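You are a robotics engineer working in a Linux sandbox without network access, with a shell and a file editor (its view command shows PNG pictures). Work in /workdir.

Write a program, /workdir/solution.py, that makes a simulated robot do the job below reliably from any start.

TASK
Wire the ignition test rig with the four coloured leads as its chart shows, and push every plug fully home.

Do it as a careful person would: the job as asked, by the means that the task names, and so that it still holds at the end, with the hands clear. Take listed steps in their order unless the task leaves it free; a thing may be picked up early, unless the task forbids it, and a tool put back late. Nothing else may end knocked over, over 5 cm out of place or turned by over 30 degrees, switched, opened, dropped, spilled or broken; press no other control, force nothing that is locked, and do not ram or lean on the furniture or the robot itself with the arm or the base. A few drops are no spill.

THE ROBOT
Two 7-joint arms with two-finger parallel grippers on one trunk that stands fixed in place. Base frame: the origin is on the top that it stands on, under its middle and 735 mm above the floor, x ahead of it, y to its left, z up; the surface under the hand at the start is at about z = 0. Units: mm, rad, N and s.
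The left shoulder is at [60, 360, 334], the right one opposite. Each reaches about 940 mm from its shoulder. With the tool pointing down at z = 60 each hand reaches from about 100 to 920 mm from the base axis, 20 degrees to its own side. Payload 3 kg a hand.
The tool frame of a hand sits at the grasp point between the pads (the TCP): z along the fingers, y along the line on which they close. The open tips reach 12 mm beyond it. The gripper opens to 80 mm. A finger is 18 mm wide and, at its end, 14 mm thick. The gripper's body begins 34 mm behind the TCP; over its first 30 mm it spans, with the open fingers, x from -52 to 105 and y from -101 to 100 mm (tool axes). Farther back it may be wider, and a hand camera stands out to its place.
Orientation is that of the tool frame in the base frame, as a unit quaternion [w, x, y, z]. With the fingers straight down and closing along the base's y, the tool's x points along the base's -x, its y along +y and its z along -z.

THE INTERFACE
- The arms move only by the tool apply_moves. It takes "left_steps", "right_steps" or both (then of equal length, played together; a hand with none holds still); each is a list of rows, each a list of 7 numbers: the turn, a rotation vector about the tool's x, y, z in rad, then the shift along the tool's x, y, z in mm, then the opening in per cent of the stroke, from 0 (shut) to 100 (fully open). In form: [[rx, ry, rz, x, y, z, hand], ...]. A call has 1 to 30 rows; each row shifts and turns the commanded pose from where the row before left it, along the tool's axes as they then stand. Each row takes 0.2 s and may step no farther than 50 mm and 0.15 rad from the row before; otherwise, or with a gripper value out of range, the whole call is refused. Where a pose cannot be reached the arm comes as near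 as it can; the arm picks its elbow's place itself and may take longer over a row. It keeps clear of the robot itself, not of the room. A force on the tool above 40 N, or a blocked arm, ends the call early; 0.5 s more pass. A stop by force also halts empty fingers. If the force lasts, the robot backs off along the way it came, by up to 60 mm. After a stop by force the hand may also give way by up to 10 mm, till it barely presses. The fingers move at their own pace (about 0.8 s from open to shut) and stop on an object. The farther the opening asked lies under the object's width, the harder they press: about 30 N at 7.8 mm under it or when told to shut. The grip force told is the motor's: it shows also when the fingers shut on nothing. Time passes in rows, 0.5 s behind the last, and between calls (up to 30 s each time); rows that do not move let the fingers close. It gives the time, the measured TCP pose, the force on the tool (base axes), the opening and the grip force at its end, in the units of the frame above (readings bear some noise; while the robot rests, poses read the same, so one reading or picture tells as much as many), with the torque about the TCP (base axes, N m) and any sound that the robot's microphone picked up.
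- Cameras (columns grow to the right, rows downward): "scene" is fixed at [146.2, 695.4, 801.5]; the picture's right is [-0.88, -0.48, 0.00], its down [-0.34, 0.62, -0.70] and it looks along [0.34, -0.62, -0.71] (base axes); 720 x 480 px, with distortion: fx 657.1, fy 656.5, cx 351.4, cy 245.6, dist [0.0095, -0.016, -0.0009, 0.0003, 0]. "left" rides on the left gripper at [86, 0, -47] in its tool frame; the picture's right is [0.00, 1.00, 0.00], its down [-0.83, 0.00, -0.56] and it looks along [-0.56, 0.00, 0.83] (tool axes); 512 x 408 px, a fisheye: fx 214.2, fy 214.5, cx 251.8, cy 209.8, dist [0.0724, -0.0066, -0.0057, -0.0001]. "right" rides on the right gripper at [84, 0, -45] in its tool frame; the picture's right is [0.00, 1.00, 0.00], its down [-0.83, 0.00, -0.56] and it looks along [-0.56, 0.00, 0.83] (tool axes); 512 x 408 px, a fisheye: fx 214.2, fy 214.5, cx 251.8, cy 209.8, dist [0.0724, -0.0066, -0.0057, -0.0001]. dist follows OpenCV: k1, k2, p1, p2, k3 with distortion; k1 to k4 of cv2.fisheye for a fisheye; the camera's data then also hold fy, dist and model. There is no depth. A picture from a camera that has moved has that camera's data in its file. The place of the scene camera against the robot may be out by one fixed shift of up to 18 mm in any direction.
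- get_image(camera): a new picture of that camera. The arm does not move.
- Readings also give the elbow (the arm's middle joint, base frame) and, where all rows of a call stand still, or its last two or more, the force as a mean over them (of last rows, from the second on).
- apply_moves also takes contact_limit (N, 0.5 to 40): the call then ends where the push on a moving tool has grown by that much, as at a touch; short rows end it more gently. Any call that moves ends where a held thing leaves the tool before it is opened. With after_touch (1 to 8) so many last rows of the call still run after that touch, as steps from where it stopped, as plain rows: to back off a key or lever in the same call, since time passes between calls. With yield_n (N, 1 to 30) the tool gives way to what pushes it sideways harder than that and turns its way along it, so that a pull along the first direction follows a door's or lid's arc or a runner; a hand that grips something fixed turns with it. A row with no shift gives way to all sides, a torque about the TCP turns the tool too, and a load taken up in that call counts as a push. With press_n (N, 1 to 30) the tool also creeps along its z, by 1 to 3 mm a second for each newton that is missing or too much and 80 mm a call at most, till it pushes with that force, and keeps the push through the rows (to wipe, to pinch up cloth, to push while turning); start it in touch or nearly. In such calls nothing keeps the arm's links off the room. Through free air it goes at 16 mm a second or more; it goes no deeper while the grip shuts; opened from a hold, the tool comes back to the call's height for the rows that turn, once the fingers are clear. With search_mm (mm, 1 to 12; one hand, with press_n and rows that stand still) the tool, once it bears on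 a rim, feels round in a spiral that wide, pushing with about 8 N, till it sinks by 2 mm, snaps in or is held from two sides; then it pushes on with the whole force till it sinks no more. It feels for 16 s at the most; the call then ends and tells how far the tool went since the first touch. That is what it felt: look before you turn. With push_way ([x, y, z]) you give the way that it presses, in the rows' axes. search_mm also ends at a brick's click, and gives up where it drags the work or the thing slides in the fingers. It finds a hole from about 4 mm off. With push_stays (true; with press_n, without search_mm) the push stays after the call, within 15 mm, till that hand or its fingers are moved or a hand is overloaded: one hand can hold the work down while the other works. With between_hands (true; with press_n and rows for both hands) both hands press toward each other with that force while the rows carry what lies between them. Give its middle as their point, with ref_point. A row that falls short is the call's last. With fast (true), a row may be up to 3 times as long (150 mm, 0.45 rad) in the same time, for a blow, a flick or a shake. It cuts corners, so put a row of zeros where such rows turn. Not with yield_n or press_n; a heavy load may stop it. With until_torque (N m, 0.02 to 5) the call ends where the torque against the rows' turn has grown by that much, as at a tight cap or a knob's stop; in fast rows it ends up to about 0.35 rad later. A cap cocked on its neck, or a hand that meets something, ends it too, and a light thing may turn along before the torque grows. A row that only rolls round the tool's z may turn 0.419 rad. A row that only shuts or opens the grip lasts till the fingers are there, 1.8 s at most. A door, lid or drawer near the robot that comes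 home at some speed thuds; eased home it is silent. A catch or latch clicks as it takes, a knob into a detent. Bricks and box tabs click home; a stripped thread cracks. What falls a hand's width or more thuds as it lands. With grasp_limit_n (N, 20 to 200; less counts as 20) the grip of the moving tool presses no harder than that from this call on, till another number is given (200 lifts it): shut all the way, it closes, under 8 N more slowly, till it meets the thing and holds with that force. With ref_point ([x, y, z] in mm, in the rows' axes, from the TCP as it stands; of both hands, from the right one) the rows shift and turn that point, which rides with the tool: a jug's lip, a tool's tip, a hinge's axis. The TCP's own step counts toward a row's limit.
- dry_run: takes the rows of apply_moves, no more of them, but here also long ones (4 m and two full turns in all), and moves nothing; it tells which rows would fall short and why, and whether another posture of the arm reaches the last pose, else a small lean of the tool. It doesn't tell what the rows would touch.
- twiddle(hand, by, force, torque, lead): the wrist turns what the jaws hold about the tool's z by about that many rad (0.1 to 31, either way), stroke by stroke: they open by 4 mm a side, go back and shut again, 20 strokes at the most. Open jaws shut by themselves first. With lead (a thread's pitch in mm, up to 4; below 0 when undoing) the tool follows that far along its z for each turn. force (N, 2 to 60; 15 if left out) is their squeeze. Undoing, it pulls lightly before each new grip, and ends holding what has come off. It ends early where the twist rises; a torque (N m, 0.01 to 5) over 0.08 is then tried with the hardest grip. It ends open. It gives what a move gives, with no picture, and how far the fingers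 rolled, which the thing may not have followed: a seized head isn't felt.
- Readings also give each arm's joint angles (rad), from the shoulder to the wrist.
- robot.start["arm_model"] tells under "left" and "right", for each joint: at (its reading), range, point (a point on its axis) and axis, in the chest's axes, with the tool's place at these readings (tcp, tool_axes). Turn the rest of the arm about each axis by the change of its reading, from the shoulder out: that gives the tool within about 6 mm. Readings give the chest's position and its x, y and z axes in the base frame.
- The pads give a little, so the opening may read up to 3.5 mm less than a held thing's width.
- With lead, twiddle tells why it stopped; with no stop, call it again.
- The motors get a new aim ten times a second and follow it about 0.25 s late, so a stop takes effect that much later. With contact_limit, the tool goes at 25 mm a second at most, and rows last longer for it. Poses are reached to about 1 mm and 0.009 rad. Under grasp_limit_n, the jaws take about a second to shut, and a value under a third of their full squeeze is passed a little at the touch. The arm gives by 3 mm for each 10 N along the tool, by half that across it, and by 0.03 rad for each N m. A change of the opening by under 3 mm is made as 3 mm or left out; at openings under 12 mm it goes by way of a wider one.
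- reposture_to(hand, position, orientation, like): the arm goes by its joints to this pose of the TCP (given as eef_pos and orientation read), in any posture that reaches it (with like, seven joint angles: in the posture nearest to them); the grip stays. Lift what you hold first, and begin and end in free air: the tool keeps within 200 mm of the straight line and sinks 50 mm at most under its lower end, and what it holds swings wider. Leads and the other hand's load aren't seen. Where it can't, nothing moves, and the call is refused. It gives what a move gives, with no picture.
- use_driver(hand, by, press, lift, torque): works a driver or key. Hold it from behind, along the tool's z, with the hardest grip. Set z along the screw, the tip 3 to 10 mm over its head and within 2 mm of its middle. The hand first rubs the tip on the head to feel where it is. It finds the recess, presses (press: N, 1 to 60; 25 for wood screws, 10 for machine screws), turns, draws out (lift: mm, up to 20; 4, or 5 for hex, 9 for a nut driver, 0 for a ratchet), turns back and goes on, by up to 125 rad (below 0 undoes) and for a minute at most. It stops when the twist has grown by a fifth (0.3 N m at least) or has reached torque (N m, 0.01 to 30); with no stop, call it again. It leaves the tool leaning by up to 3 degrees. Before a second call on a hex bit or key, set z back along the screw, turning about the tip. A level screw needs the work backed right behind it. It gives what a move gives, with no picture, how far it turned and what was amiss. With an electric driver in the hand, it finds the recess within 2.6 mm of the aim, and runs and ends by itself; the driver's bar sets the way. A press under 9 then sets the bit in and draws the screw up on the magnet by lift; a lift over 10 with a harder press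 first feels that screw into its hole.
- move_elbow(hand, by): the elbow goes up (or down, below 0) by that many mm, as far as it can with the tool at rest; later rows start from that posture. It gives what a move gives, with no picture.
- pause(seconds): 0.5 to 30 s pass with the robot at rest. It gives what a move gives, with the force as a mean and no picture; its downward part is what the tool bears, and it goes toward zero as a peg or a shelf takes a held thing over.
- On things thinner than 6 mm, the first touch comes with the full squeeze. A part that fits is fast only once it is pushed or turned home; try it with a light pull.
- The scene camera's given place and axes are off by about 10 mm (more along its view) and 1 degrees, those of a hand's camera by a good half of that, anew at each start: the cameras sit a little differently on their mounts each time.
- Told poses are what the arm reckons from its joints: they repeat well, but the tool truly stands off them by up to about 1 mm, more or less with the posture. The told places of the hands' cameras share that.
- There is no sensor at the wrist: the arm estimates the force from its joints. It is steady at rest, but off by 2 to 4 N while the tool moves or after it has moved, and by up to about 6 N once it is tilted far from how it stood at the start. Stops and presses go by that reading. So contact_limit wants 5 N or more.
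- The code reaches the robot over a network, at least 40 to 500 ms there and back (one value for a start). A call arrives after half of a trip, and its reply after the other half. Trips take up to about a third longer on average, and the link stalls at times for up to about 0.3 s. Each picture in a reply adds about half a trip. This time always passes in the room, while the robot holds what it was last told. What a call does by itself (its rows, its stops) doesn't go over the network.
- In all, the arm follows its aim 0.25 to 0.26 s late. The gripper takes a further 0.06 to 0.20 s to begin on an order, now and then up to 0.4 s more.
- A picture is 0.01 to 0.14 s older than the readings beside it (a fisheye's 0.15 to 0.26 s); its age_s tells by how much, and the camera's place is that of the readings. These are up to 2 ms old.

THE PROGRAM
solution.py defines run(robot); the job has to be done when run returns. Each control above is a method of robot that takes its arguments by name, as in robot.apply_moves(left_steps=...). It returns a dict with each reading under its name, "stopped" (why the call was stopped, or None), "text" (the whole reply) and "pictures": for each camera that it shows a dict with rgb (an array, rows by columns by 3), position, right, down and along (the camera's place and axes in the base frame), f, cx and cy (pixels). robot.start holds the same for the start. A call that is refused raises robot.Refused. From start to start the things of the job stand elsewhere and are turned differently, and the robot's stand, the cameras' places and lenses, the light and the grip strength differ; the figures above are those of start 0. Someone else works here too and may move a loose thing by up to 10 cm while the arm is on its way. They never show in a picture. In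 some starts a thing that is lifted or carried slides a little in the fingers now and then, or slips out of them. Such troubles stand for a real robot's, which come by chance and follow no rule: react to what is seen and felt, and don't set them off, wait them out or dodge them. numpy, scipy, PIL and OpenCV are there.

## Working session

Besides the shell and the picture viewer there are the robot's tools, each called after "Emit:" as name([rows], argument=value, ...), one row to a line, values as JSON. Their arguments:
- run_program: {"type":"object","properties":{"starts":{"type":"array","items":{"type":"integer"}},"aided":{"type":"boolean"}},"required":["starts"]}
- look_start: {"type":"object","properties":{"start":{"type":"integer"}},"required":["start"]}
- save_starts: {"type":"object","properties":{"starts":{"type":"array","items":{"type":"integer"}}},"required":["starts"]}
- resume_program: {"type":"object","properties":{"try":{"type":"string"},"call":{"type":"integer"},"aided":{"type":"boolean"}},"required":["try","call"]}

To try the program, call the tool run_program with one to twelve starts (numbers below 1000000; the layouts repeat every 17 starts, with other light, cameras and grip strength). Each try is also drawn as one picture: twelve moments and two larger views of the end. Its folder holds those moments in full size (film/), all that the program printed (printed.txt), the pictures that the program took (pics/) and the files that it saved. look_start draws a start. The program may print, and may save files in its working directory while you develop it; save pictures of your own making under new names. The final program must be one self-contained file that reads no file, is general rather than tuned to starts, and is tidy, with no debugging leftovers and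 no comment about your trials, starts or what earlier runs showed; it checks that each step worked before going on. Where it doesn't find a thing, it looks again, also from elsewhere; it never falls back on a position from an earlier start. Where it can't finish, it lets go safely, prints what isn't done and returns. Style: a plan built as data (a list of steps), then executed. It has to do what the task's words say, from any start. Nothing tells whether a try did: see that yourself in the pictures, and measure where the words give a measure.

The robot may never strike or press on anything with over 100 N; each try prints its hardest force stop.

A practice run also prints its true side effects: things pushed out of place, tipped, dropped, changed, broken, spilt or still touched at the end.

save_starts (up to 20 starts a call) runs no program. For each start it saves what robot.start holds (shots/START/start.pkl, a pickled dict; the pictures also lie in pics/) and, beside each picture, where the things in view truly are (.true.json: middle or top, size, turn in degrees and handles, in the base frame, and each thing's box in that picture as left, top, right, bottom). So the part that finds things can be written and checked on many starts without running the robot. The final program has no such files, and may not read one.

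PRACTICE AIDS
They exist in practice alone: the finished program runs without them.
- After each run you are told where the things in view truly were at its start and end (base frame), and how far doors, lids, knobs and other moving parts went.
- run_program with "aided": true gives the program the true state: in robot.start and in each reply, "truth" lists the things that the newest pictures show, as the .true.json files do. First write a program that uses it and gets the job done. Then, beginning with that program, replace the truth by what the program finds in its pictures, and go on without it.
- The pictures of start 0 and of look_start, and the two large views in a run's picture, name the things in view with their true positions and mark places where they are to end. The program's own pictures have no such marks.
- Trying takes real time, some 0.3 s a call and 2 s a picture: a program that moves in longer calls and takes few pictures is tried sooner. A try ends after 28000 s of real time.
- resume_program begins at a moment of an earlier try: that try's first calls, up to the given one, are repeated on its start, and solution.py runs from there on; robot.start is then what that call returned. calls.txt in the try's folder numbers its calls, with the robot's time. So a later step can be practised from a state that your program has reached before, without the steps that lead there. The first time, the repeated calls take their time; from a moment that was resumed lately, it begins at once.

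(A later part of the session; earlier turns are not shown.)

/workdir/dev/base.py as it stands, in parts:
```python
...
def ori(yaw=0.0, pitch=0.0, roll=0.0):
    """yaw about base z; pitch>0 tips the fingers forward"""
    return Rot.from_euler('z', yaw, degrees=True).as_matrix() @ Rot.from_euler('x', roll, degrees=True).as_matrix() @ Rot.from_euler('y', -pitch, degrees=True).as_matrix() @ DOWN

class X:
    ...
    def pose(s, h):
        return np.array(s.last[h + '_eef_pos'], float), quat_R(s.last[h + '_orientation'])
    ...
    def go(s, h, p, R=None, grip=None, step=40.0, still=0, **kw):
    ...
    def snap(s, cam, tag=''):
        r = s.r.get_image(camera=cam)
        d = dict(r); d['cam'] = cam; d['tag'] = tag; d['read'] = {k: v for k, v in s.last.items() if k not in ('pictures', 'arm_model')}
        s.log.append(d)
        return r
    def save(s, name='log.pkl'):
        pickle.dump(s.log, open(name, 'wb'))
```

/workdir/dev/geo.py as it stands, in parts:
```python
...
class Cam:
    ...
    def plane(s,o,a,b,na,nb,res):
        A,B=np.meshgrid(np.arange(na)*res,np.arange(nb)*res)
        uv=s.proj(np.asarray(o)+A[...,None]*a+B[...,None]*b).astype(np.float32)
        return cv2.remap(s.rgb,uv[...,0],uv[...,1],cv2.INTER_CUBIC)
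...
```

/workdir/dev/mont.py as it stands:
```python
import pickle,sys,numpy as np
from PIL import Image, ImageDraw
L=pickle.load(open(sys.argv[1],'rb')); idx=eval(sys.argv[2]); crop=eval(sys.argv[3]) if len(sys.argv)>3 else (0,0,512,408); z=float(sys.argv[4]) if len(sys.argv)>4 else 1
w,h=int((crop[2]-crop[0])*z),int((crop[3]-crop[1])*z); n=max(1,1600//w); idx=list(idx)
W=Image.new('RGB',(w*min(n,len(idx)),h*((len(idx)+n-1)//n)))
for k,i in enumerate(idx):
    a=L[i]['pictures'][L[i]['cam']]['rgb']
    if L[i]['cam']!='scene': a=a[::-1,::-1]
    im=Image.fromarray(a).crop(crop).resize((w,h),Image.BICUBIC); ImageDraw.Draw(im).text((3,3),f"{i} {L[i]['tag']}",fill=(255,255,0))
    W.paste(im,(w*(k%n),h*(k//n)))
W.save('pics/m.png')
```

View /workdir/pics/m.png

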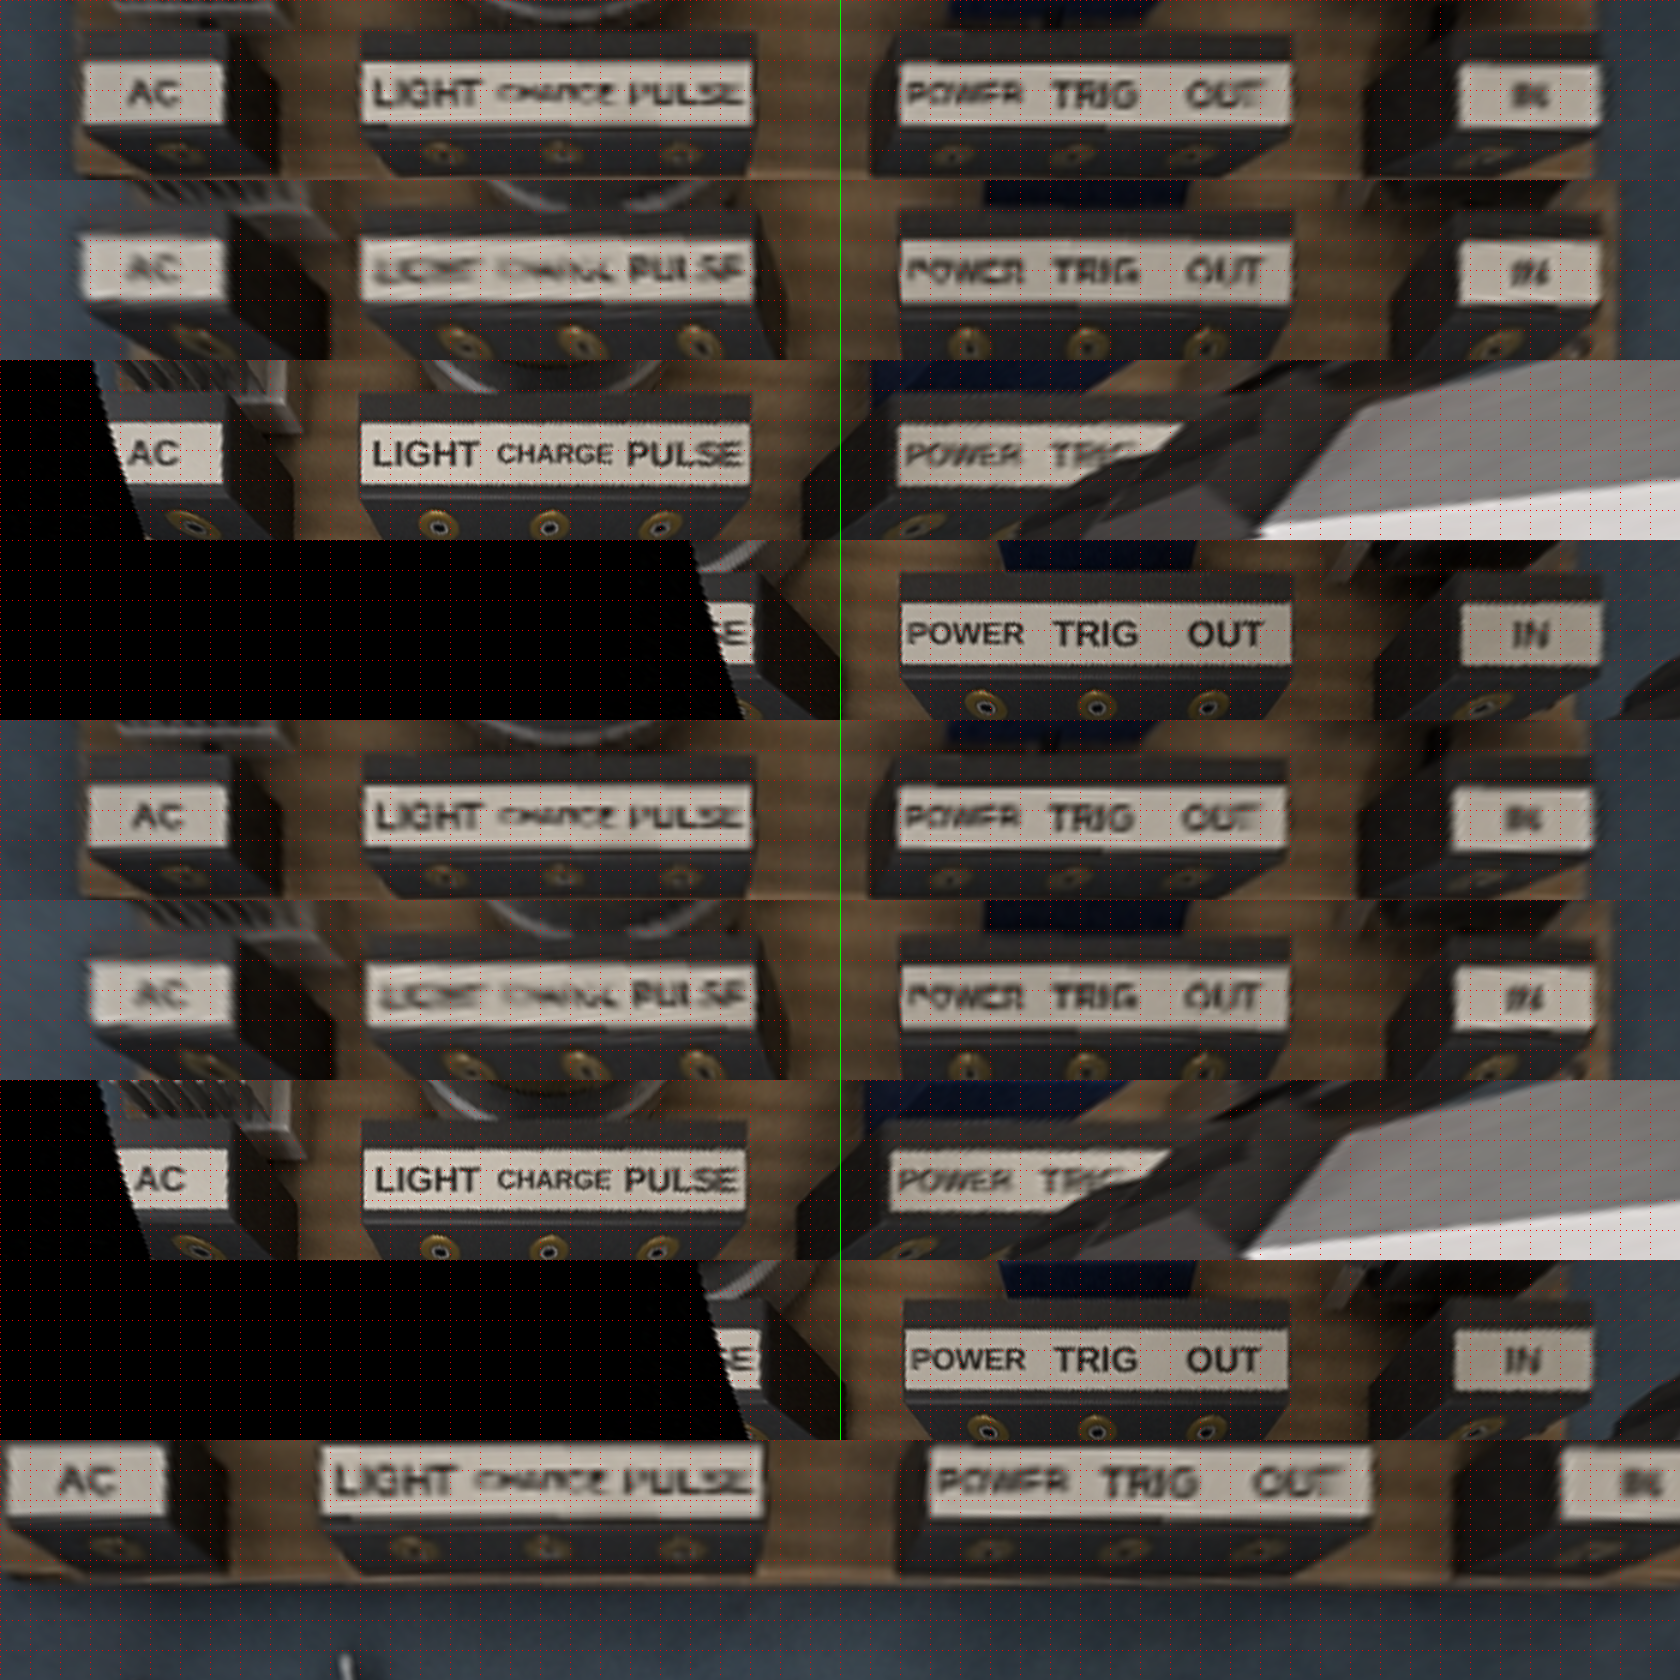

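```bash
cd /workdir; mkdir -p src; cat > src/a_head.py <<'EOF'
"""Wire the ignition test rig as its chart shows and push every plug home.

Lengths are in mm, angles in rad, forces in N; places are in the robot's base frame.
"""
from dataclasses import dataclass

import cv2
import numpy as np
from scipy.optimize import least_squares
from scipy.spatial.transform import Rotation

UP = np.array([0.0, 0.0, 1.0])
COLOURS = ("yellow", "red", "blue", "green")

# The rig's own measures, taken from the middle of its row of sockets, left to right.
SOCKET_NAMES = ("AC", "LIGHT", "CHARGE", "PULSE", "POWER", "TRIG", "OUT", "IN")
SOCKET_SIDE = np.array([230.0, 137.0, 95.0, 53.0, -43.0, -85.0, -127.0, -230.0])
SOCKET_HEIGHT = 30.0
RING_RADII = (3.4, 7.2)
LABELS = ((230.0, 23.5), (95.0, 65.0), (-85.0, 65.0), (-230.0, 23.5))  # middle, half length
LABEL_DEPTH = (3.5, 24.5)
BLOCK_HEIGHT = 44.0
BOARD_HALF_WIDTH = 280.0
CHART_DEPTH, CHART_HEIGHT = 270.0, 203.0  # the row of terminals on the chart

# A plug along its axis, from the middle of its body toward the pin: (from, to, radius, radius).
PLUG_RADIUS = 6.0
BODY = (-14.0, 14.0, PLUG_RADIUS, PLUG_RADIUS)
SLEEVE = (-23.0, -14.0, 3.0, 4.2)
PIN = (14.0, 29.0, 2.0, 2.0)


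def heading(yaw):
    return np.array([np.cos(yaw), np.sin(yaw), 0.0])


def leftward(yaw):
    return np.array([-np.sin(yaw), np.cos(yaw), 0.0])


def wrap(angle):
    return (angle + np.pi) % (2 * np.pi) - np.pi


def facing(yaw, pitch=0.0):
    """Tool axes with the fingers down and the camera looking toward yaw; pitch tips them forward."""
    return Rotation.from_euler("ZY", [yaw, -pitch]).as_matrix() @ np.diag([-1.0, 1.0, -1.0])


def peak(scores):
    """Column and row of a map's maximum, between pixels, and its value; None if it is on the rim."""
    row, col = np.unravel_index(np.argmax(scores), scores.shape)
    if not (0 < row < scores.shape[0] - 1 and 0 < col < scores.shape[1] - 1):
        return None

    def vertex(a, b, c):
        return 0.5 * (a - c) / min(a - 2 * b + c, -1e-9)

    return (col + vertex(*scores[row, col - 1:col + 2]), row + vertex(*scores[row - 1:row + 2, col]),
            float(scores[row, col]))


EOF
cat > src/b_view.py <<'EOF'
# ---------------------------------------------------------------- cameras

class View:
    """A picture of a hand's fisheye; mount is the camera's shift and turn from its told place."""

    def __init__(self, picture, mount=np.zeros(6)):
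        self.rgb = np.asarray(picture["rgb"], np.float32)
        self.focal = np.array([picture["f"], picture["fy"]])
        self.centre = np.array([picture["cx"], picture["cy"]])
        self.dist = np.asarray(picture["dist"], float)
        u, _, vt = np.linalg.svd(np.column_stack([picture[k] for k in ("right", "down", "along")]))
        self.told = np.asarray(picture["position"], float), u @ vt
        self.remount(mount)

    def remount(self, mount):
        position, axes = self.told
        self.position = position + axes @ mount[:3]
        self.axes = axes @ Rotation.from_rotvec(mount[3:6]).as_matrix()
        return self

    def _stretch(self, angle):
        return 1 + np.polyval([*self.dist[::-1], 0.0], angle ** 2)

    def project(self, points):
        local = (np.asarray(points, float) - self.position) @ self.axes
        radius = np.hypot(local[..., 0], local[..., 1]) + 1e-9
        angle = np.minimum(np.arctan2(radius, local[..., 2]), 1.5)
        return local[..., :2] * (angle * self._stretch(angle) / radius)[..., None] * self.focal + self.centre

    def rays(self, pixels):
        flat = (np.asarray(pixels, float) - self.centre) / self.focal
        radius = np.linalg.norm(flat, axis=-1) + 1e-9
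        angle = radius
        for _ in range(8):
            angle = radius / self._stretch(angle)
        local = np.concatenate([flat * (np.sin(angle) / radius)[..., None], np.cos(angle)[..., None]], -1)
        return local @ self.axes.T

    def meet(self, pixel, point, normal):
        """Where a pixel's ray meets a plane."""
        ray = self.rays(pixel)
        return self.position + ray * ((point - self.position) @ normal) / (ray @ normal)

    def shows(self, pixels):
        """Whether pixels lie inside the picture and the lens's circle."""
        height, width = self.rgb.shape[:2]
        inside = np.all((pixels >= 1) & (pixels <= [width - 2, height - 2]), axis=-1)
        return inside & (np.linalg.norm(pixels - self.centre, axis=-1) < 0.47 * width)

    def sample(self, pixels, image=None):
        pixels = pixels.astype(np.float32)
        return cv2.remap(self.rgb if image is None else image, pixels[..., 0], pixels[..., 1], cv2.INTER_LINEAR)


def grid(middle, across, down, half_width, half_height, step):
    """Points of a flat raster round middle, as rows by columns by 3."""
    cols = np.arange(-half_width, half_width + step / 2, step)
    rows = np.arange(-half_height, half_height + step / 2, step)
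    return middle + cols[None, :, None] * across + rows[:, None, None] * down


EOF
cat > src/c_rig.py <<'EOF'
# ---------------------------------------------------------------- the rig and its chart

@dataclass
class Rig:
    """The middle of the row of sockets, and the way that a plug is pushed in."""
    x: float
    y: float
    yaw: float

    @property
    def inward(self):
        return heading(self.yaw)

    @property
    def left(self):
        return leftward(self.yaw)

    def at(self, depth, side, height):
        return np.array([self.x, self.y, height]) + depth * self.inward + side * self.left

    def socket(self, index):
        return self.at(0.0, SOCKET_SIDE[index], SOCKET_HEIGHT)

    def local(self, points):
        """Depth behind the sockets' face and distance to the left."""
        offset = np.asarray(points) - [self.x, self.y, 0.0]
        return offset @ self.inward, offset @ self.left


def find_rig(view):
    """The rig, by the row of white labels on its terminal blocks; None if it doesn't show."""
    step = 2.0
    depth, side = np.meshgrid(np.arange(-8, 36 + 1, step), np.arange(-262, 262 + 1, step), indexing="ij")
    on_label = np.any([np.abs(side - middle) <= half for middle, half in LABELS], axis=0)
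    pattern = (on_label & (depth >= LABEL_DEPTH[0]) & (depth <= LABEL_DEPTH[1])).astype(np.float32)
    pattern = cv2.GaussianBlur(pattern, (0, 0), 1.0)
    middle = view.position * [1, 1, 0] + [160.0, 0.0, BLOCK_HEIGHT]
    whiteness = view.rgb.min(axis=2)
    best, best_score = None, 0.6
    for yaw in np.radians(np.arange(-25, 25.1, 0.5)):
        points = grid(middle, leftward(yaw), heading(yaw), 520, 200, step)
        found = peak(cv2.matchTemplate(view.sample(view.project(points), whiteness), pattern, cv2.TM_CCOEFF_NORMED))
        if found and found[2] > best_score:
            origin = (points[0, 0] + (found[0] * step - side[0, 0]) * leftward(yaw)
                      + (found[1] * step - depth[0, 0]) * heading(yaw))
            best, best_score = Rig(origin[0], origin[1], yaw), found[2]
    return best


def find_ring(view, rig, expected, reach):
    """The pixel of a socket's brass ring within reach of where it is expected, and how well it matches."""
    step, half = 0.25, 10.0
    points = grid(expected, rig.left, UP, half + reach, half + reach, step)
    pixels = view.project(points)
    centre = len(points) // 2
    if not view.shows(pixels[centre - 32:centre + 33:32, centre - 32:centre + 33:32]).all():
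        return None, 0.0
    rgb = view.sample(pixels)
    brass = (rgb[..., 0] + rgb[..., 1] - 2 * rgb[..., 2]) / (rgb.sum(axis=2) + 0.3 * rgb.mean() + 5)
    radius = np.linalg.norm(grid(np.zeros(2), *np.eye(2), half, half, step), axis=2)
    ring = ((radius > RING_RADII[0]) & (radius < RING_RADII[1])).astype(np.float32)
    found = peak(cv2.matchTemplate(cv2.GaussianBlur(brass, (0, 0), 1.5), cv2.GaussianBlur(ring, (0, 0), 3.5),
                                   cv2.TM_CCOEFF_NORMED))
    if found is None:
        return None, 0.0
    return view.project(expected + (found[0] * step - reach) * rig.left + (found[1] * step - reach) * UP), found[2]


def calibrate(views, rig):
    """Fit the camera's mount and the rig's place to the rings in several views: (mount, rig) or None."""
    spread = np.array([4.0, 4.0, 4.0, 0.008, 0.008, 0.008])
    guess = np.array([0, 0, 0, 0, 0, 0, rig.x, rig.y, rig.yaw], float)
    for reach, least in ((18.0, 0.72), (4.0, 0.78)):
        rig = Rig(*guess[6:])
        seen = []
        for view in views:
            view.remount(guess[:6])
            found = [(index, *find_ring(view, rig, rig.socket(index), reach)) for index in range(len(SOCKET_SIDE))]
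            found = [(index, pixel) for index, pixel, score in found if score > least]
            if found:
                seen.append((view, [index for index, _ in found], np.array([pixel for _, pixel in found])))
        if len(seen) < 3 or sum(len(indices) for _, indices, _ in seen) < 9:
            return None

        def misfit(values):
            trial = Rig(*values[6:])
            errors = [view.remount(values[:6]).project([trial.socket(index) for index in indices]) - pixels
                      for view, indices, pixels in seen]
            return np.concatenate([np.concatenate(errors).ravel(), 0.5 * values[:6] / spread])

        fit = least_squares(misfit, guess, loss="soft_l1", f_scale=0.6, x_scale=[*spread, 4.0, 4.0, 0.008])
        guess = fit.x
    if np.median(np.abs(fit.fun[:-6])) > 0.7:
        return None
    return guess[:6], Rig(*guess[6:])


def read_chart(view, rig):
    """The colours of the chart's terminals from left to right; None unless each colour shows twice."""
    step = 1.0
    points = grid(rig.at(CHART_DEPTH, 0.0, CHART_HEIGHT), -rig.left, -UP, 200, 30, step)
    rgb = view.sample(view.project(points))
    paper = np.percentile(rgb.reshape(-1, 3), 70, axis=0)
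    rgb = cv2.GaussianBlur(rgb / paper, (0, 0), 2.5)
    tint = np.ptp(rgb, axis=2)
    strength = tint.max(axis=0)
    colours = []
    for col in np.flatnonzero((strength == cv2.dilate(strength[None], np.ones((1, 31)))[0]) & (strength > 0.15)):
        red, green, blue = rgb[np.argmax(tint[:, col]), col]
        hue = np.degrees(np.arctan2(np.sqrt(3) * (green - blue), 2 * red - green - blue))
        colours.append(min(zip(COLOURS, (50, 0, -140, 135)), key=lambda c: abs((hue - c[1] + 180) % 360 - 180))[0])
    return colours if sorted(colours) == sorted(COLOURS * 2) else None


EOF
cat > dev/lib.py <<'EOF'
import glob,pickle,time,sys
import numpy as np
from PIL import Image
exec(compile(''.join(open(f).read() for f in sorted(glob.glob('/workdir/src/[a-y]_*.py'))),'all','exec'))
np.set_printoptions(precision=2,suppress=True,linewidth=170)
STARTS=[1,2,3,4,5,6,8,11,12,14,15,27]
EOF
cat > dev/t3.py <<'EOF'
exec(open('dev/lib.py').read())
out={}
for s in STARTS:
    L=pickle.load(open(f'runs/004_start{s}/log.pkl','rb'))
    for h in ('left','right'):
        V=[View(l['pictures'][h]) for l in L if l['cam']==h]
        t=time.time(); rig=find_rig(V[0]); t1=time.time()
        r=calibrate(V[2:6],rig)
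        if r is None: print(s,h,rig,None); continue
        m,g=r; out[s,h]=(m,(g.x,g.y,g.yaw))
        print(s,h,np.array([rig.x,rig.y,np.degrees(rig.yaw)]),np.array([g.x,g.y,np.degrees(g.yaw)]),m[:3],np.degrees(m[3:]),''.join(c[0] for c in read_chart(V[1].remount(m),g) or []),f'{t1-t:.1f} {time.time()-t1:.1f}', [int(100*max(find_ring(v.remount(m),g,g.socket(i),3)[1] for i in range(8))) for v in V[2:6]])
pickle.dump(out,open('dev/cal.pkl','wb'))
EOF
python3 dev/t3.py
```

```text
1 left [416.76  46.63  -0.5 ] [416.12  44.83   0.16] [ 0.23 -3.37 -4.32] [-0.48 -0.25 -0.67] yyrbrbgg 1.0 0.3 [92, 91, 91, 91]
1 right [417.53  48.27  -0.5 ] [415.99  45.09  -0.09] [ 1.63 -1.08  8.7 ] [-0.03 -0.31 -0.22] yyrbrbgg 1.0 0.3 [90, 90, 90, 90]
2 left [414.64  42.06  -0.5 ] [415.12  46.21   0.19] [ 2.54 -0.31 -1.41] [-0.05  0.26 -0.63] yyrbrbgg 0.8 0.2 [91, 91, 91, 90]
2 right [413.09  39.31   0.  ] [414.63  45.04   0.08] [-1.   -2.58 -9.81] [-0.65  0.45 -0.12] yyrbrbgg 1.1 0.3 [87, 88, 88, 88]
3 left Rig(x=np.float64(419.7954086764862), y=np.float64(-3.765218689340365), yaw=np.float64(0.008726646259971648)) None
3 right [410.31  -8.45   0.  ] [415.09  -5.    -0.1 ] [-2.91  3.15  5.3 ] [-0.21  0.96  0.03] yyrbrbgg 0.9 0.2 [93, 93, 94, 92]
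4 left [412.62  45.69   0.  ] [414.62  45.35   0.  ] [-1.86  1.09 -9.2 ] [-0.01  0.09 -0.02] yyrbrbgg 0.8 0.2 [85, 85, 85, 85]
4 right [416.49  48.8    0.  ] [414.83  44.74   0.15] [-3.03 -0.13  3.18] [ 0.19  0.16 -0.16] yyrbrbgg 0.8 0.2 [87, 89, 88, 89]
5 left [417.25 -10.93   0.  ] [415.18  -4.     0.16] [  7.89  -0.91 -15.16] [ 0.26  0.14 -0.1 ] yyrbrbgg 0.8 0.2 [87, 87, 86, 85]
5 right [415.71  -6.     0.5 ] [414.43  -5.91   0.04] [-0.84  2.05 -9.88] [ 0.5  -0.17  0.24] yyrbrbgg 0.9 0.2 [90, 91, 90, 90]
6 left [365.86  47.25  -0.5 ] [365.65  44.88  -0.34] [-0.24 -2.48  6.97] [-0.26 -0.35 -0.14] yyrbrbgg 0.8 0.2 [91, 87, 87, 90]
6 right [357.49  42.22   0.  ] [364.26  45.87   0.11] [ 0.63  7.21 -1.54] [-0.02  0.15 -0.24] yyrbrbgg 0.8 0.2 [89, 84, 83, 89]
8 left [417.75  39.89   0.  ] [415.94  45.62   0.17] [ 7.54 -2.36  3.57] [-0.04 -0.29 -0.2 ] yyrbrbgg 0.8 0.2 [93, 92, 92, 91]
8 right [404.8   50.69   0.5 ] [414.77  45.06   0.01] [-7.02  6.06 -1.42] [-0.25 -0.35  0.56] yyrbrbgg 1.0 0.2 [91, 90, 91, 91]
11 left [406.99 -56.31   0.  ] [414.34 -54.79   0.01] [3.48 3.08 0.71] [-0.58 -0.17 -0.09] yyrbrbgg 0.8 0.2 [91, 91, 91, 91]
11 right [408.05 -54.6    0.  ] [415.29 -55.24  -0.02] [ -0.34   3.27 -13.9 ] [-0.62 -0.24 -0.13] yyrbrbgg 0.8 0.2 [91, 92, 92, 91]
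12 left [415.11 -54.2    0.5 ] [415.78 -55.59   0.25] [-2.75  1.51  9.55] [ 0.41 -0.11  0.11] yyrbrbgg 0.7 0.2 [91, 92, 91, 90]
12 right [415.88 -59.08   0.  ] [415.4  -54.72  -0.05] [2.81 0.52 1.58] [0.17 0.13 0.16] yyrbrbgg 0.9 0.2 [91, 91, 91, 92]
14 left [369.78  -8.42   0.5 ] [366.19  -5.46   0.15] [ 2.41 -3.87 -7.03] [-0.32  0.03  0.16] yyrbrbgg 0.8 0.2 [92, 88, 86, 90]
14 right Rig(x=np.float64(366.71468688845636), y=np.float64(-5.308840990066528), yaw=np.float64(0.0)) None
15 left [412.43  39.08   0.  ] [415.98  44.82   0.24] [  2.07   4.32 -19.29] [0.27 0.45 0.  ] yyrbrbgg 0.7 0.2 [87, 87, 87, 86]
15 right [411.56  46.93   0.  ] [414.88  45.33   0.23] [-2.26  4.41 -0.49] [ 0.2   0.03 -0.12] yyrbrbgg 0.9 0.2 [91, 91, 91, 91]
27 left [411.54  55.5    0.  ] [413.1   46.56  -0.06] [-7.67 -0.27  2.04] [-0.54 -0.41 -0.11] yyrbrbgg 0.8 0.2 [91, 90, 90, 91]
27 right [414.87  48.55   0.  ] [415.38  44.52  -0.13] [ 1.   -2.34 -0.76] [-0.34 -0.73  0.11] yyrbrbgg 0.8 0.2 [90, 91, 91, 91]
```

```bash
cd /workdir; cat > dev/t4.py <<'EOF'
exec(open('dev/lib.py').read())
ims=[]
for s,h in ((3,'left'),(14,'right')):
    L=pickle.load(open(f'runs/004_start{s}/log.pkl','rb'))
    V=[View(l['pictures'][h]) for l in L if l['cam']==h]
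    rig=find_rig(V[0])
    for v in V[2:6]:
        o=[]
        for i in range(8):
            p,sc=find_ring(v,rig,rig.socket(i),18)
            if p is not None:
                q=v.meet(p,rig.socket(i),rig.inward)-rig.socket(i); o.append((i,int(sc*100),int(q[1]),int(q[2])))
        print(s,o)
EOF
python3 dev/t4.py
```

```text
3 [(1, 51, 3, 0), (2, 53, -3, 0), (3, 53, -11, 0), (4, 28, 12, 0), (5, 58, 14, 0)]
3 [(0, 59, 12, 4), (1, 59, -1, 3), (2, 60, -7, 3), (3, 62, -14, 2)]
3 [(1, 72, 7, 7), (2, 71, 3, 7), (3, 69, -1, 7), (4, 67, -10, 8), (5, 47, -3, -16), (6, 47, -16, -16), (7, 54, 6, -15)]
3 [(0, 69, 13, 10), (1, 72, 3, 9), (2, 71, 0, 9), (3, 70, -5, 9), (4, 68, -14, 9)]
14 [(3, 58, 15, -2), (4, 61, 0, -2), (5, 61, -6, -2), (6, 60, -13, -2)]
14 [(0, 51, 10, 5), (1, 65, 5, 6), (2, 70, 3, 6), (3, 70, 1, 6), (4, 80, -2, 6), (5, 82, -5, 6), (6, 81, -7, 6)]
14 [(4, 56, 1, -4), (5, 55, -6, -4), (6, 59, -13, -4)]
14 [(2, 71, 7, 6), (3, 76, 5, 6), (4, 82, -1, 6), (5, 82, -4, 6), (6, 81, -7, 6), (7, 72, -12, 7)]
```

```bash
cd /workdir; python3 - <<'EOF'
s=open('src/c_rig.py').read()
a=s.index('def find_ring'); b=s.index('def read_chart')
new='''def ring_scores(view, points, step):
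    """How well a socket's brass ring fits round each point of a raster, without its 10 mm margin."""
    rgb = view.sample(view.project(points))
    brass = (rgb[..., 0] + rgb[..., 1] - 2 * rgb[..., 2]) / (rgb.sum(axis=2) + 0.3 * rgb.mean() + 5)
    radius = np.linalg.norm(grid(np.zeros(2), *np.eye(2), 10.0, 10.0, step), axis=2)
    ring = ((radius > RING_RADII[0]) & (radius < RING_RADII[1])).astype(np.float32)
    return cv2.matchTemplate(cv2.GaussianBlur(brass, (0, 0), 0.4 / step), cv2.GaussianBlur(ring, (0, 0), 0.9 / step),
                             cv2.TM_CCOEFF_NORMED)


def find_row(view, rig):
    """The shift that lays the whole row of sockets onto the rings in a view."""
    step, reach = 1.0, 28
    span = int(SOCKET_SIDE.max())
    best, best_score = np.zeros(3), 0.0
    for depth in np.arange(-28.0, 28.1, 2.0):
        points = grid(rig.at(depth, 0.0, SOCKET_HEIGHT), rig.left, UP, span + reach + 10, reach + 10, step)
        scores = np.clip(ring_scores(view, points, step), 0, 1) ** 3
        found = peak(sum(scores[:, span + int(side):span + int(side) + 2 * reach + 1] for side in SOCKET_SIDE))
        if found and found[2] > best_score:
            best, best_score = depth * rig.inward + (found[0] - reach) * rig.left + (found[1] - reach) * UP, found[2]
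    return best


def find_ring(view, rig, expected, reach=4.0):
    """The pixel of a socket's middle within reach of where it is expected, or None."""
    step = 0.25
    if not view.shows(view.project(grid(expected, rig.left, UP, 8.0, 8.0, 8.0))).all():
        return None
    found = peak(ring_scores(view, grid(expected, rig.left, UP, 10 + reach, 10 + reach, step), step))
    if found is None or found[2] < 0.78:
        return None
    return view.project(expected + (found[0] * step - reach) * rig.left + (found[1] * step - reach) * UP)


def calibrate(views, rig):
    """Fit the camera's mount and the rig's place to the rings in several views: (mount, rig) or None."""
    seen = []
    for view in views:
        shift = find_row(view, rig)
        rings = {index: find_ring(view, rig, rig.socket(index) + shift) for index in range(len(SOCKET_SIDE))}
        rings = {index: pixel for index, pixel in rings.items() if pixel is not None}
        if len(rings) >= 2:
            seen.append((view, rings))
    if len(seen) < 4:
        return None
    spread = np.array([4.0, 4.0, 10.0, 0.007, 0.007, 0.007])

    def misfit(values):
        trial = Rig(*values[6:])
        errors = [view.remount(values[:6]).project([trial.socket(index) for index in rings]) - list(rings.values())
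                  for view, rings in seen]
        return np.concatenate([np.concatenate(errors).ravel(), 0.6 * values[:6] / spread])

    fit = least_squares(misfit, [0, 0, 0, 0, 0, 0, rig.x, rig.y, rig.yaw], loss="soft_l1", f_scale=0.6,
                        x_scale=[*spread, 4.0, 4.0, 0.007])
    if np.median(np.abs(fit.fun[:-6])) > 0.7:
        return None
    return fit.x[:6], Rig(*fit.x[6:])


'''
open('src/c_rig.py','w').write(s[:a]+new+s[b:])
EOF
cat > dev/t3.py <<'EOF'
exec(open('dev/lib.py').read())
out={}
for s in STARTS:
    L=pickle.load(open(f'runs/004_start{s}/log.pkl','rb'))
    for h in ('left','right'):
        V=[View(l['pictures'][h]) for l in L if l['cam']==h]
        t=time.time(); rig=find_rig(V[0]); t1=time.time()
        r=calibrate(V[2:6],rig)
        if r is None: print(s,h,rig,None); continue
        m,g=r; out[s,h]=(m,(g.x,g.y,g.yaw))
        v=V[6].remount(m); 
        tr=[l for l in L if l['cam']==h][6]['truth']
        pts=grid(np.array([g.x-110,g.y,0]),np.array([0,1.,0]),np.array([1.,0,0]),200,80,2)
        px=v.project(pts); tab=np.median(v.sample(px)[v.shows(px)],axis=0)
        cols={}
        for th in tr if isinstance(tr,list) else tr['things']:
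            if 'plug' in th['name']:
                a=heading(np.radians(th['yaw']+90)); px=v.project(grid(np.array(th['centre'])-3*a,a,np.cross(UP,a),10,3,1))
                if v.shows(px).all(): cols[th['name'][0]]=v.sample(px).mean((0,1))/tab
        print(s,h[0],np.array([(g.x-15+25)%50-25,(g.y+5+25)%50-25,np.degrees(g.yaw)]),f'{time.time()-t1:.1f}',tab.round(),*[f'{k}{v}' for k,v in cols.items()])
pickle.dump(out,open('dev/cal.pkl','wb'))
EOF
python3 dev/t3.py
```

```text
1 l [ 1.12 -0.18  0.14] 0.6 [56. 66. 72.] y[3.19 2.21 0.4 ] r[2.62 0.61 0.49] b[0.8  1.05 1.84] g[0.73 1.58 0.73]
1 r [ 0.99  0.1  -0.09] 0.6 [60. 75. 85.] y[2.2  1.49 0.27] r[2.26 0.52 0.41] b[0.76 1.08 1.93] g[0.71 1.69 0.74]
2 l [0.08 1.17 0.16] 0.5 [78. 87. 95.] y[3.01 2.13 0.5 ] r[2.49 0.6  0.47] b[0.75 1.01 1.76] g[0.74 1.57 0.74]
2 r [-0.33 -0.03  0.06] 0.6 [ 79.  91. 102.] r[2.37 0.67 0.54] b[0.74 1.03 1.81] g[0.74 1.67 0.75]
3 l [-0.46  0.68  0.07] 0.6 [58. 66. 77.] y[3.02 2.12 0.37] r[2.59 0.59 0.45] b[0.74 1.01 1.77]
3 r [ 0.15  0.03 -0.13] 0.6 [66. 77. 88.] y[2.34 1.61 0.32] r[2.52 0.68 0.55] b[0.69 0.99 1.78] g[0.77 1.65 0.77]
4 l [-0.39  0.34 -0.  ] 0.6 [66. 71. 74.] y[2.98 2.09 0.43] r[2.65 0.62 0.48] b[0.82 1.07 1.86]
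4 r [-0.04 -0.34  0.07] 0.5 [42. 50. 57.] r[2.4  0.51 0.39] b[0.76 1.1  1.99] g[0.66 1.61 0.68]
5 l [0.12 0.99 0.13] 0.5 [ 78.  98. 120.] y[2.88 2.02 0.43] r[2.6  0.64 0.51] b[0.77 1.04 1.78]
5 r [-0.6  -0.91  0.05] 0.4 [ 71.  88. 104.] y[2.71 1.88 0.45] r[2.43 0.58 0.46] b[0.74 1.07 1.88] g[0.64 1.49 0.67]
6 l [ 0.65 -0.13 -0.36] 0.5 [52. 60. 67.] y[3.01 2.08 0.38] r[2.8  0.73 0.6 ] b[1.1  1.33 2.2 ]
6 r [-0.67  0.83  0.09] 0.5 [54. 63. 72.] r[2.4  0.66 0.54] b[0.79 1.06 1.85] g[1.09 1.99 1.  ]
8 l [0.93 0.58 0.16] 0.5 [71. 80. 91.] y[3.11 2.21 0.55] r[2.57 0.62 0.49] b[0.87 1.07 1.76] g[0.6  1.41 0.62]
8 r [-0.37  0.16  0.08] 0.6 [70. 81. 92.] r[2.05 0.44 0.34] b[0.72 1.03 1.83] g[0.65 1.6  0.68]
11 l [-0.6   0.22  0.03] 0.5 [57. 69. 81.] y[3.15 2.2  0.42] r[2.66 0.64 0.51] b[0.69 0.99 1.79]
11 r [ 0.3  -0.22 -0.01] 0.5 [66. 81. 95.] y[2.65 1.8  0.36] r[2.44 0.58 0.46] b[0.69 1.02 1.85] g[0.73 1.64 0.75]
12 l [ 0.84 -0.57  0.28] 0.4 [61. 71. 81.] y[3.08 2.15 0.43] r[2.74 0.75 0.61] b[0.86 1.13 1.93]
12 r [ 0.39  0.28 -0.04] 0.5 [67. 79. 92.] y[2.48 1.72 0.42] r[2.51 0.64 0.51] b[0.81 1.1  1.9 ] g[0.7  1.51 0.69]
14 l [ 1.3  -0.45  0.16] 0.4 [56. 65. 75.] y[3.41 2.38 0.63] r[2.64 0.64 0.51] b[0.67 0.98 1.79]
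14 r [ 0.26  0.5  -0.17] 0.4 [64. 73. 83.] r[2.27 0.59 0.48] b[0.79 1.07 1.89] g[0.75 1.68 0.76]
15 l [ 0.94 -0.25  0.22] 0.4 [71. 83. 96.] y[2.98 2.12 0.43] r[2.55 0.61 0.48] b[0.62 0.93 1.66]
15 r [-0.11  0.31  0.21] 0.5 [73. 82. 92.] r[2.   0.44 0.34] b[0.74 1.08 1.89] g[1.02 1.85 0.94]
27 l [-1.87  1.58 -0.05] 0.5 [69. 80. 88.] y[2.69 1.85 0.38] r[2.65 0.7  0.56] b[0.82 1.06 1.8 ] g[0.66 1.48 0.66]
27 r [ 0.31 -0.43 -0.09] 0.5 [ 82.  96. 111.] r[2.06 0.6  0.5 ] b[0.8  1.06 1.8 ] g[0.66 1.51 0.68]
```

```bash
cd /workdir; cat dev/base.py > solution.py; cat >> solution.py <<'EOF'

def run(robot):
    x = X(robot); x.quiet = 1
    h = 'left'
    x.go('right', [430, -400, 520], ori()); print(x.last['right_joint angles'], x.last['right_elbow'])
    x.go(h, [380, 250, 250], ori())
    def pick(c, yaw, z=14):
        a = np.array([np.cos(np.radians(yaw)), np.sin(np.radians(yaw)), 0])
        p = np.array([c[0], c[1], 0]) - 4 * a
        x.go(h, p + [0, 0, 100], ori(yaw), grip=40)
        x.go(h, p + [0, 0, 35], still=2); x.snap(h, 'above')
        x.go(h, p + [0, 0, z], still=2); x.snap(h, 'around')
        x.go(h, p + [0, 0, z], grip=0, still=3); x.snap(h, 'shut')
        x.go(h, p + [0, 0, 50], step=15, still=2); x.snap(h, 'lifted')
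    pick([322, 2], -24)
    S = np.array([415 - 30, 2, 38.0])
    def rep(tag): print(tag, np.round(x.pose(h)[0] - S, 1), x.last[h + '_contact_force'], x.last['stopped'] or '')
    for dy, dz in [(0, 0), (1.5, 0), (-1.5, 0), (0, 1.5), (0, -1.5), (2.2, 0), (-2.2, 0), (0, 2.2), (0, -2.2), (3, 0), (0, 3), (0, -3)]:
        x.go(h, S + [-10, dy, dz], ori(0), step=15, still=2); x.snap(h, f'front {dy} {dz}')
        x.go(h, S + [6, dy, dz], step=1.5, still=2); rep(f'{dy} {dz}')
        x.go(h, S + [-10, dy, dz], step=4)
    for dy, dz in [(3, 1), (-1, -3.5)]:
        x.go(h, S + [-10, dy, dz], ori(0), step=15, still=2); x.snap(h, f'front {dy} {dz}')
        x.go(h, S + [-1, dy, dz], step=4)
        x.last = robot.apply_moves(left_steps=[[0] * 7] * 5, press_n=15, push_way=[-1, 0, 0], search_mm=5); rep('search')
        print([l for l in x.last['text'].split('\n') if not l.startswith(('left', 'right', 'chest'))])
        x.cmd[h] = x.pose(h); x.snap(h, 'searched')
        x.go(h, x.pose(h)[0] * [0, 1, 1] + [S[0] - 10, 0, 0], step=2, still=2); rep('out')
    x.go(h, S + [-10, 0, 0], ori(0), step=15, still=2); x.snap(h, 'front')
    for d in (6, 10, 14, 17, 19, 21, 23, 25):
        x.go(h, S + [d, 0, 0], step=1.5, still=2); rep(d)
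        if x.last['stopped']: break
    x.snap(h, 'home')
    p = x.pose(h)[0]
    x.go(h, p, still=2); rep('relaxed')
    x.go(h, p, grip=35, still=3); x.snap(h, 'open')
    x.go(h, p + [0, 0, 50], still=2); x.snap(h, 'up')
    x.go(h, [500, 2, 95], grip=100, still=2); x.snap(h, 'top')
    x.go(h, [380, 200, 150], still=2); x.snap(h, 'up')
    x.save()
EOF
```

```text
(no output)
```

Emit:
run_program(starts=[0])

```text
start 0: the program ran to its end; ended at 140 s after 91 calls; force stops 0; side effects: none; picture: runs/005_start0/film.png
truly, at the start (base frame, mm): yellow patch lead middle [265.0, 231.0, 3.0]; yellow plug middle [354.0, 280.0, 6.0], turned -82.0 degrees; yellow plug middle [364.0, 209.0, 6.0], turned -82.0 degrees; red patch lead middle [214.0, 106.0, 4.0]; red plug middle [313.0, 139.0, 6.0], turned -94.0 degrees; red plug middle [305.0, 66.0, 6.0], turned -89.0 degrees; blue patch lead middle [223.0, 10.0, 4.0]; blue plug middle [322.0, 2.0, 6.0], turned -114.0 degrees; blue plug middle [297.0, -62.0, 6.0], turned -115.0 degrees; green patch lead middle [210.0, -132.0, 3.0]; green plug middle [311.0, -125.0, 6.0], turned -107.0 degrees; green plug middle [291.0, -194.0, 6.0], turned -107.0 degrees
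truly, at the end (base frame, mm): yellow patch lead middle [265.0, 231.0, 3.0]; yellow plug middle [354.0, 280.0, 6.0], turned -82.0 degrees; yellow plug middle [364.0, 209.0, 6.0], turned -82.0 degrees; red patch lead middle [224.0, 90.0, 4.0]; red plug middle [313.0, 139.0, 6.0], turned -86.0 degrees; red plug middle [323.0, 67.0, 6.0], turned -83.0 degrees; blue patch lead middle [265.0, 18.0, 4.0]; blue plug middle [383.0, 4.0, 6.0], turned -110.0 degrees; blue plug middle [303.0, -71.0, 6.0], turned -126.0 degrees; green patch lead middle [210.0, -132.0, 3.0]; green plug middle [311.0, -125.0, 6.0], turned -107.0 degrees; green plug middle [291.0, -194.0, 6.0], turned -107.0 degrees
[0.024, -0.571, -0.094, 2.142, -0.049, 1.569, -0.054] [-42.1, -370.2, 643.9]
0 0 [ 4.2 -0.8  0. ] [-7.0, -3.2, -2.5] 
1.5 0 [ 3.9 -0.5  0.2] [-6.7, -5.5, -3.5] 
-1.5 0 [ 6.9 -1.1 -0.2] [-2.7, 1.4, -0.7] 
0 1.5 [ 6.5 -0.7  0.3] [-4.0, -2.6, -4.6] 
0 -1.5 [ 7.5 -0.7 -0.4] [-3.3, -1.4, -0.5] 
2.2 0 [-0.4  2.2  0. ] [-23.8, 0.4, 1.0] 
-2.2 0 [ 7.6 -1.4 -0.2] [-4.6, 2.0, -4.1] 
0 2.2 [ 7.4 -0.7  0.7] [-4.3, -3.1, -5.8] 
0 -2.2 [ 0.  -0.1 -2.9] [-26.5, 1.9, 4.5] 
3 0 [ 0.3  2.7 -0.6] [-26.0, 2.0, 4.1] 
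0 3 [ 8.5 -0.8  1.5] [-9.7, -2.8, -5.3] 
0 -3 [ 0.5 -0.4 -3.2] [-30.2, 2.3, 3.4] 
search [ 6.7 -0.8  2.9] [-1.0, -0.2, -2.1] stopped in row 5 (left hand): it sank and bears again, or is held from two sides; the commanded pose is now the measured one
['time_s: 91.5', 'the left tool went since the first touch: [6.3, -4.2, 2.1]', 'stopped in row 5 (left hand): it sank and bears again, or is held from two sides; the commanded pose is now the measured one']
out [-10.1  -0.9   2.7] [-0.1, -0.8, -2.5] 
search [ 6.5 -1.2  3.2] [-2.0, -0.1, -1.8] stopped in row 5 (left hand): it sank and bears again, or is held from two sides; the commanded pose is now the measured one
['time_s: 113.7', 'the left tool went since the first touch: [6.1, -0.1, 7.4]', 'stopped in row 5 (left hand): it sank and bears again, or is held from two sides; the commanded pose is now the measured one']
out [-9.1 -1.4  3.5] [-1.2, 0.5, -2.7] 
6 [ 0.6 -0.2  0. ] [-16.2, 2.3, 0.6] 
10 [ 0.7 -0.2  0.2] [-27.7, 3.8, 4.1] 
14 [ 3.   0.2 -1.7] [-31.7, 3.3, 1.8] 
17 [ 5.4  0.2 -2.2] [-31.8, 3.7, -0.8] 
19 [10.8 -0.5 -0.8] [-24.1, 1.1, 1.7] 
21 [12.2 -0.4 -1.2] [-26.4, 0.3, 1.2] 
23 [12.8 -0.5 -1.5] [-26.8, 0.1, 0.2] 
25 [15.1 -0.4 -1.3] [-26.6, -0.1, -0.1] 
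relaxed [15.   0.1 -1.6] [-4.1, -0.7, -2.2]
```

```bash
cd /workdir; cat $(ls -d runs/*_start0 | tail -1)/printed.txt | head -24
```

```text
[0.024, -0.571, -0.094, 2.142, -0.049, 1.569, -0.054] [-42.1, -370.2, 643.9]
0 0 [ 4.2 -0.8  0. ] [-7.0, -3.2, -2.5] 
1.5 0 [ 3.9 -0.5  0.2] [-6.7, -5.5, -3.5] 
-1.5 0 [ 6.9 -1.1 -0.2] [-2.7, 1.4, -0.7] 
0 1.5 [ 6.5 -0.7  0.3] [-4.0, -2.6, -4.6] 
0 -1.5 [ 7.5 -0.7 -0.4] [-3.3, -1.4, -0.5] 
2.2 0 [-0.4  2.2  0. ] [-23.8, 0.4, 1.0] 
-2.2 0 [ 7.6 -1.4 -0.2] [-4.6, 2.0, -4.1] 
0 2.2 [ 7.4 -0.7  0.7] [-4.3, -3.1, -5.8] 
0 -2.2 [ 0.  -0.1 -2.9] [-26.5, 1.9, 4.5] 
3 0 [ 0.3  2.7 -0.6] [-26.0, 2.0, 4.1] 
0 3 [ 8.5 -0.8  1.5] [-9.7, -2.8, -5.3] 
0 -3 [ 0.5 -0.4 -3.2] [-30.2, 2.3, 3.4] 
search [ 6.7 -0.8  2.9] [-1.0, -0.2, -2.1] stopped in row 5 (left hand): it sank and bears again, or is held from two sides; the commanded pose is now the measured one
['time_s: 91.5', 'the left tool went since the first touch: [6.3, -4.2, 2.1]', 'stopped in row 5 (left hand): it sank and bears again, or is held from two sides; the commanded pose is now the measured one']
out [-10.1  -0.9   2.7] [-0.1, -0.8, -2.5] 
search [ 6.5 -1.2  3.2] [-2.0, -0.1, -1.8] stopped in row 5 (left hand): it sank and bears again, or is held from two sides; the commanded pose is now the measured one
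['time_s: 113.7', 'the left tool went since the first touch: [6.1, -0.1, 7.4]', 'stopped in row 5 (left hand): it sank and bears again, or is held from two sides; the commanded pose is now the measured one']
out [-9.1 -1.4  3.5] [-1.2, 0.5, -2.7] 
6 [ 0.6 -0.2  0. ] [-16.2, 2.3, 0.6] 
10 [ 0.7 -0.2  0.2] [-27.7, 3.8, 4.1] 
14 [ 3.   0.2 -1.7] [-31.7, 3.3, 1.8] 
17 [ 5.4  0.2 -2.2] [-31.8, 3.7, -0.8] 
19 [10.8 -0.5 -0.8] [-24.1, 1.1, 1.7] 
```

```bash
cd /workdir; python3 dev/mont.py runs/005_start0/log.pkl "[3,4,10,13,16,17,18,19,20,21,22,23]" "(190,30,323,170)" 3
```

```text
(no output)
```

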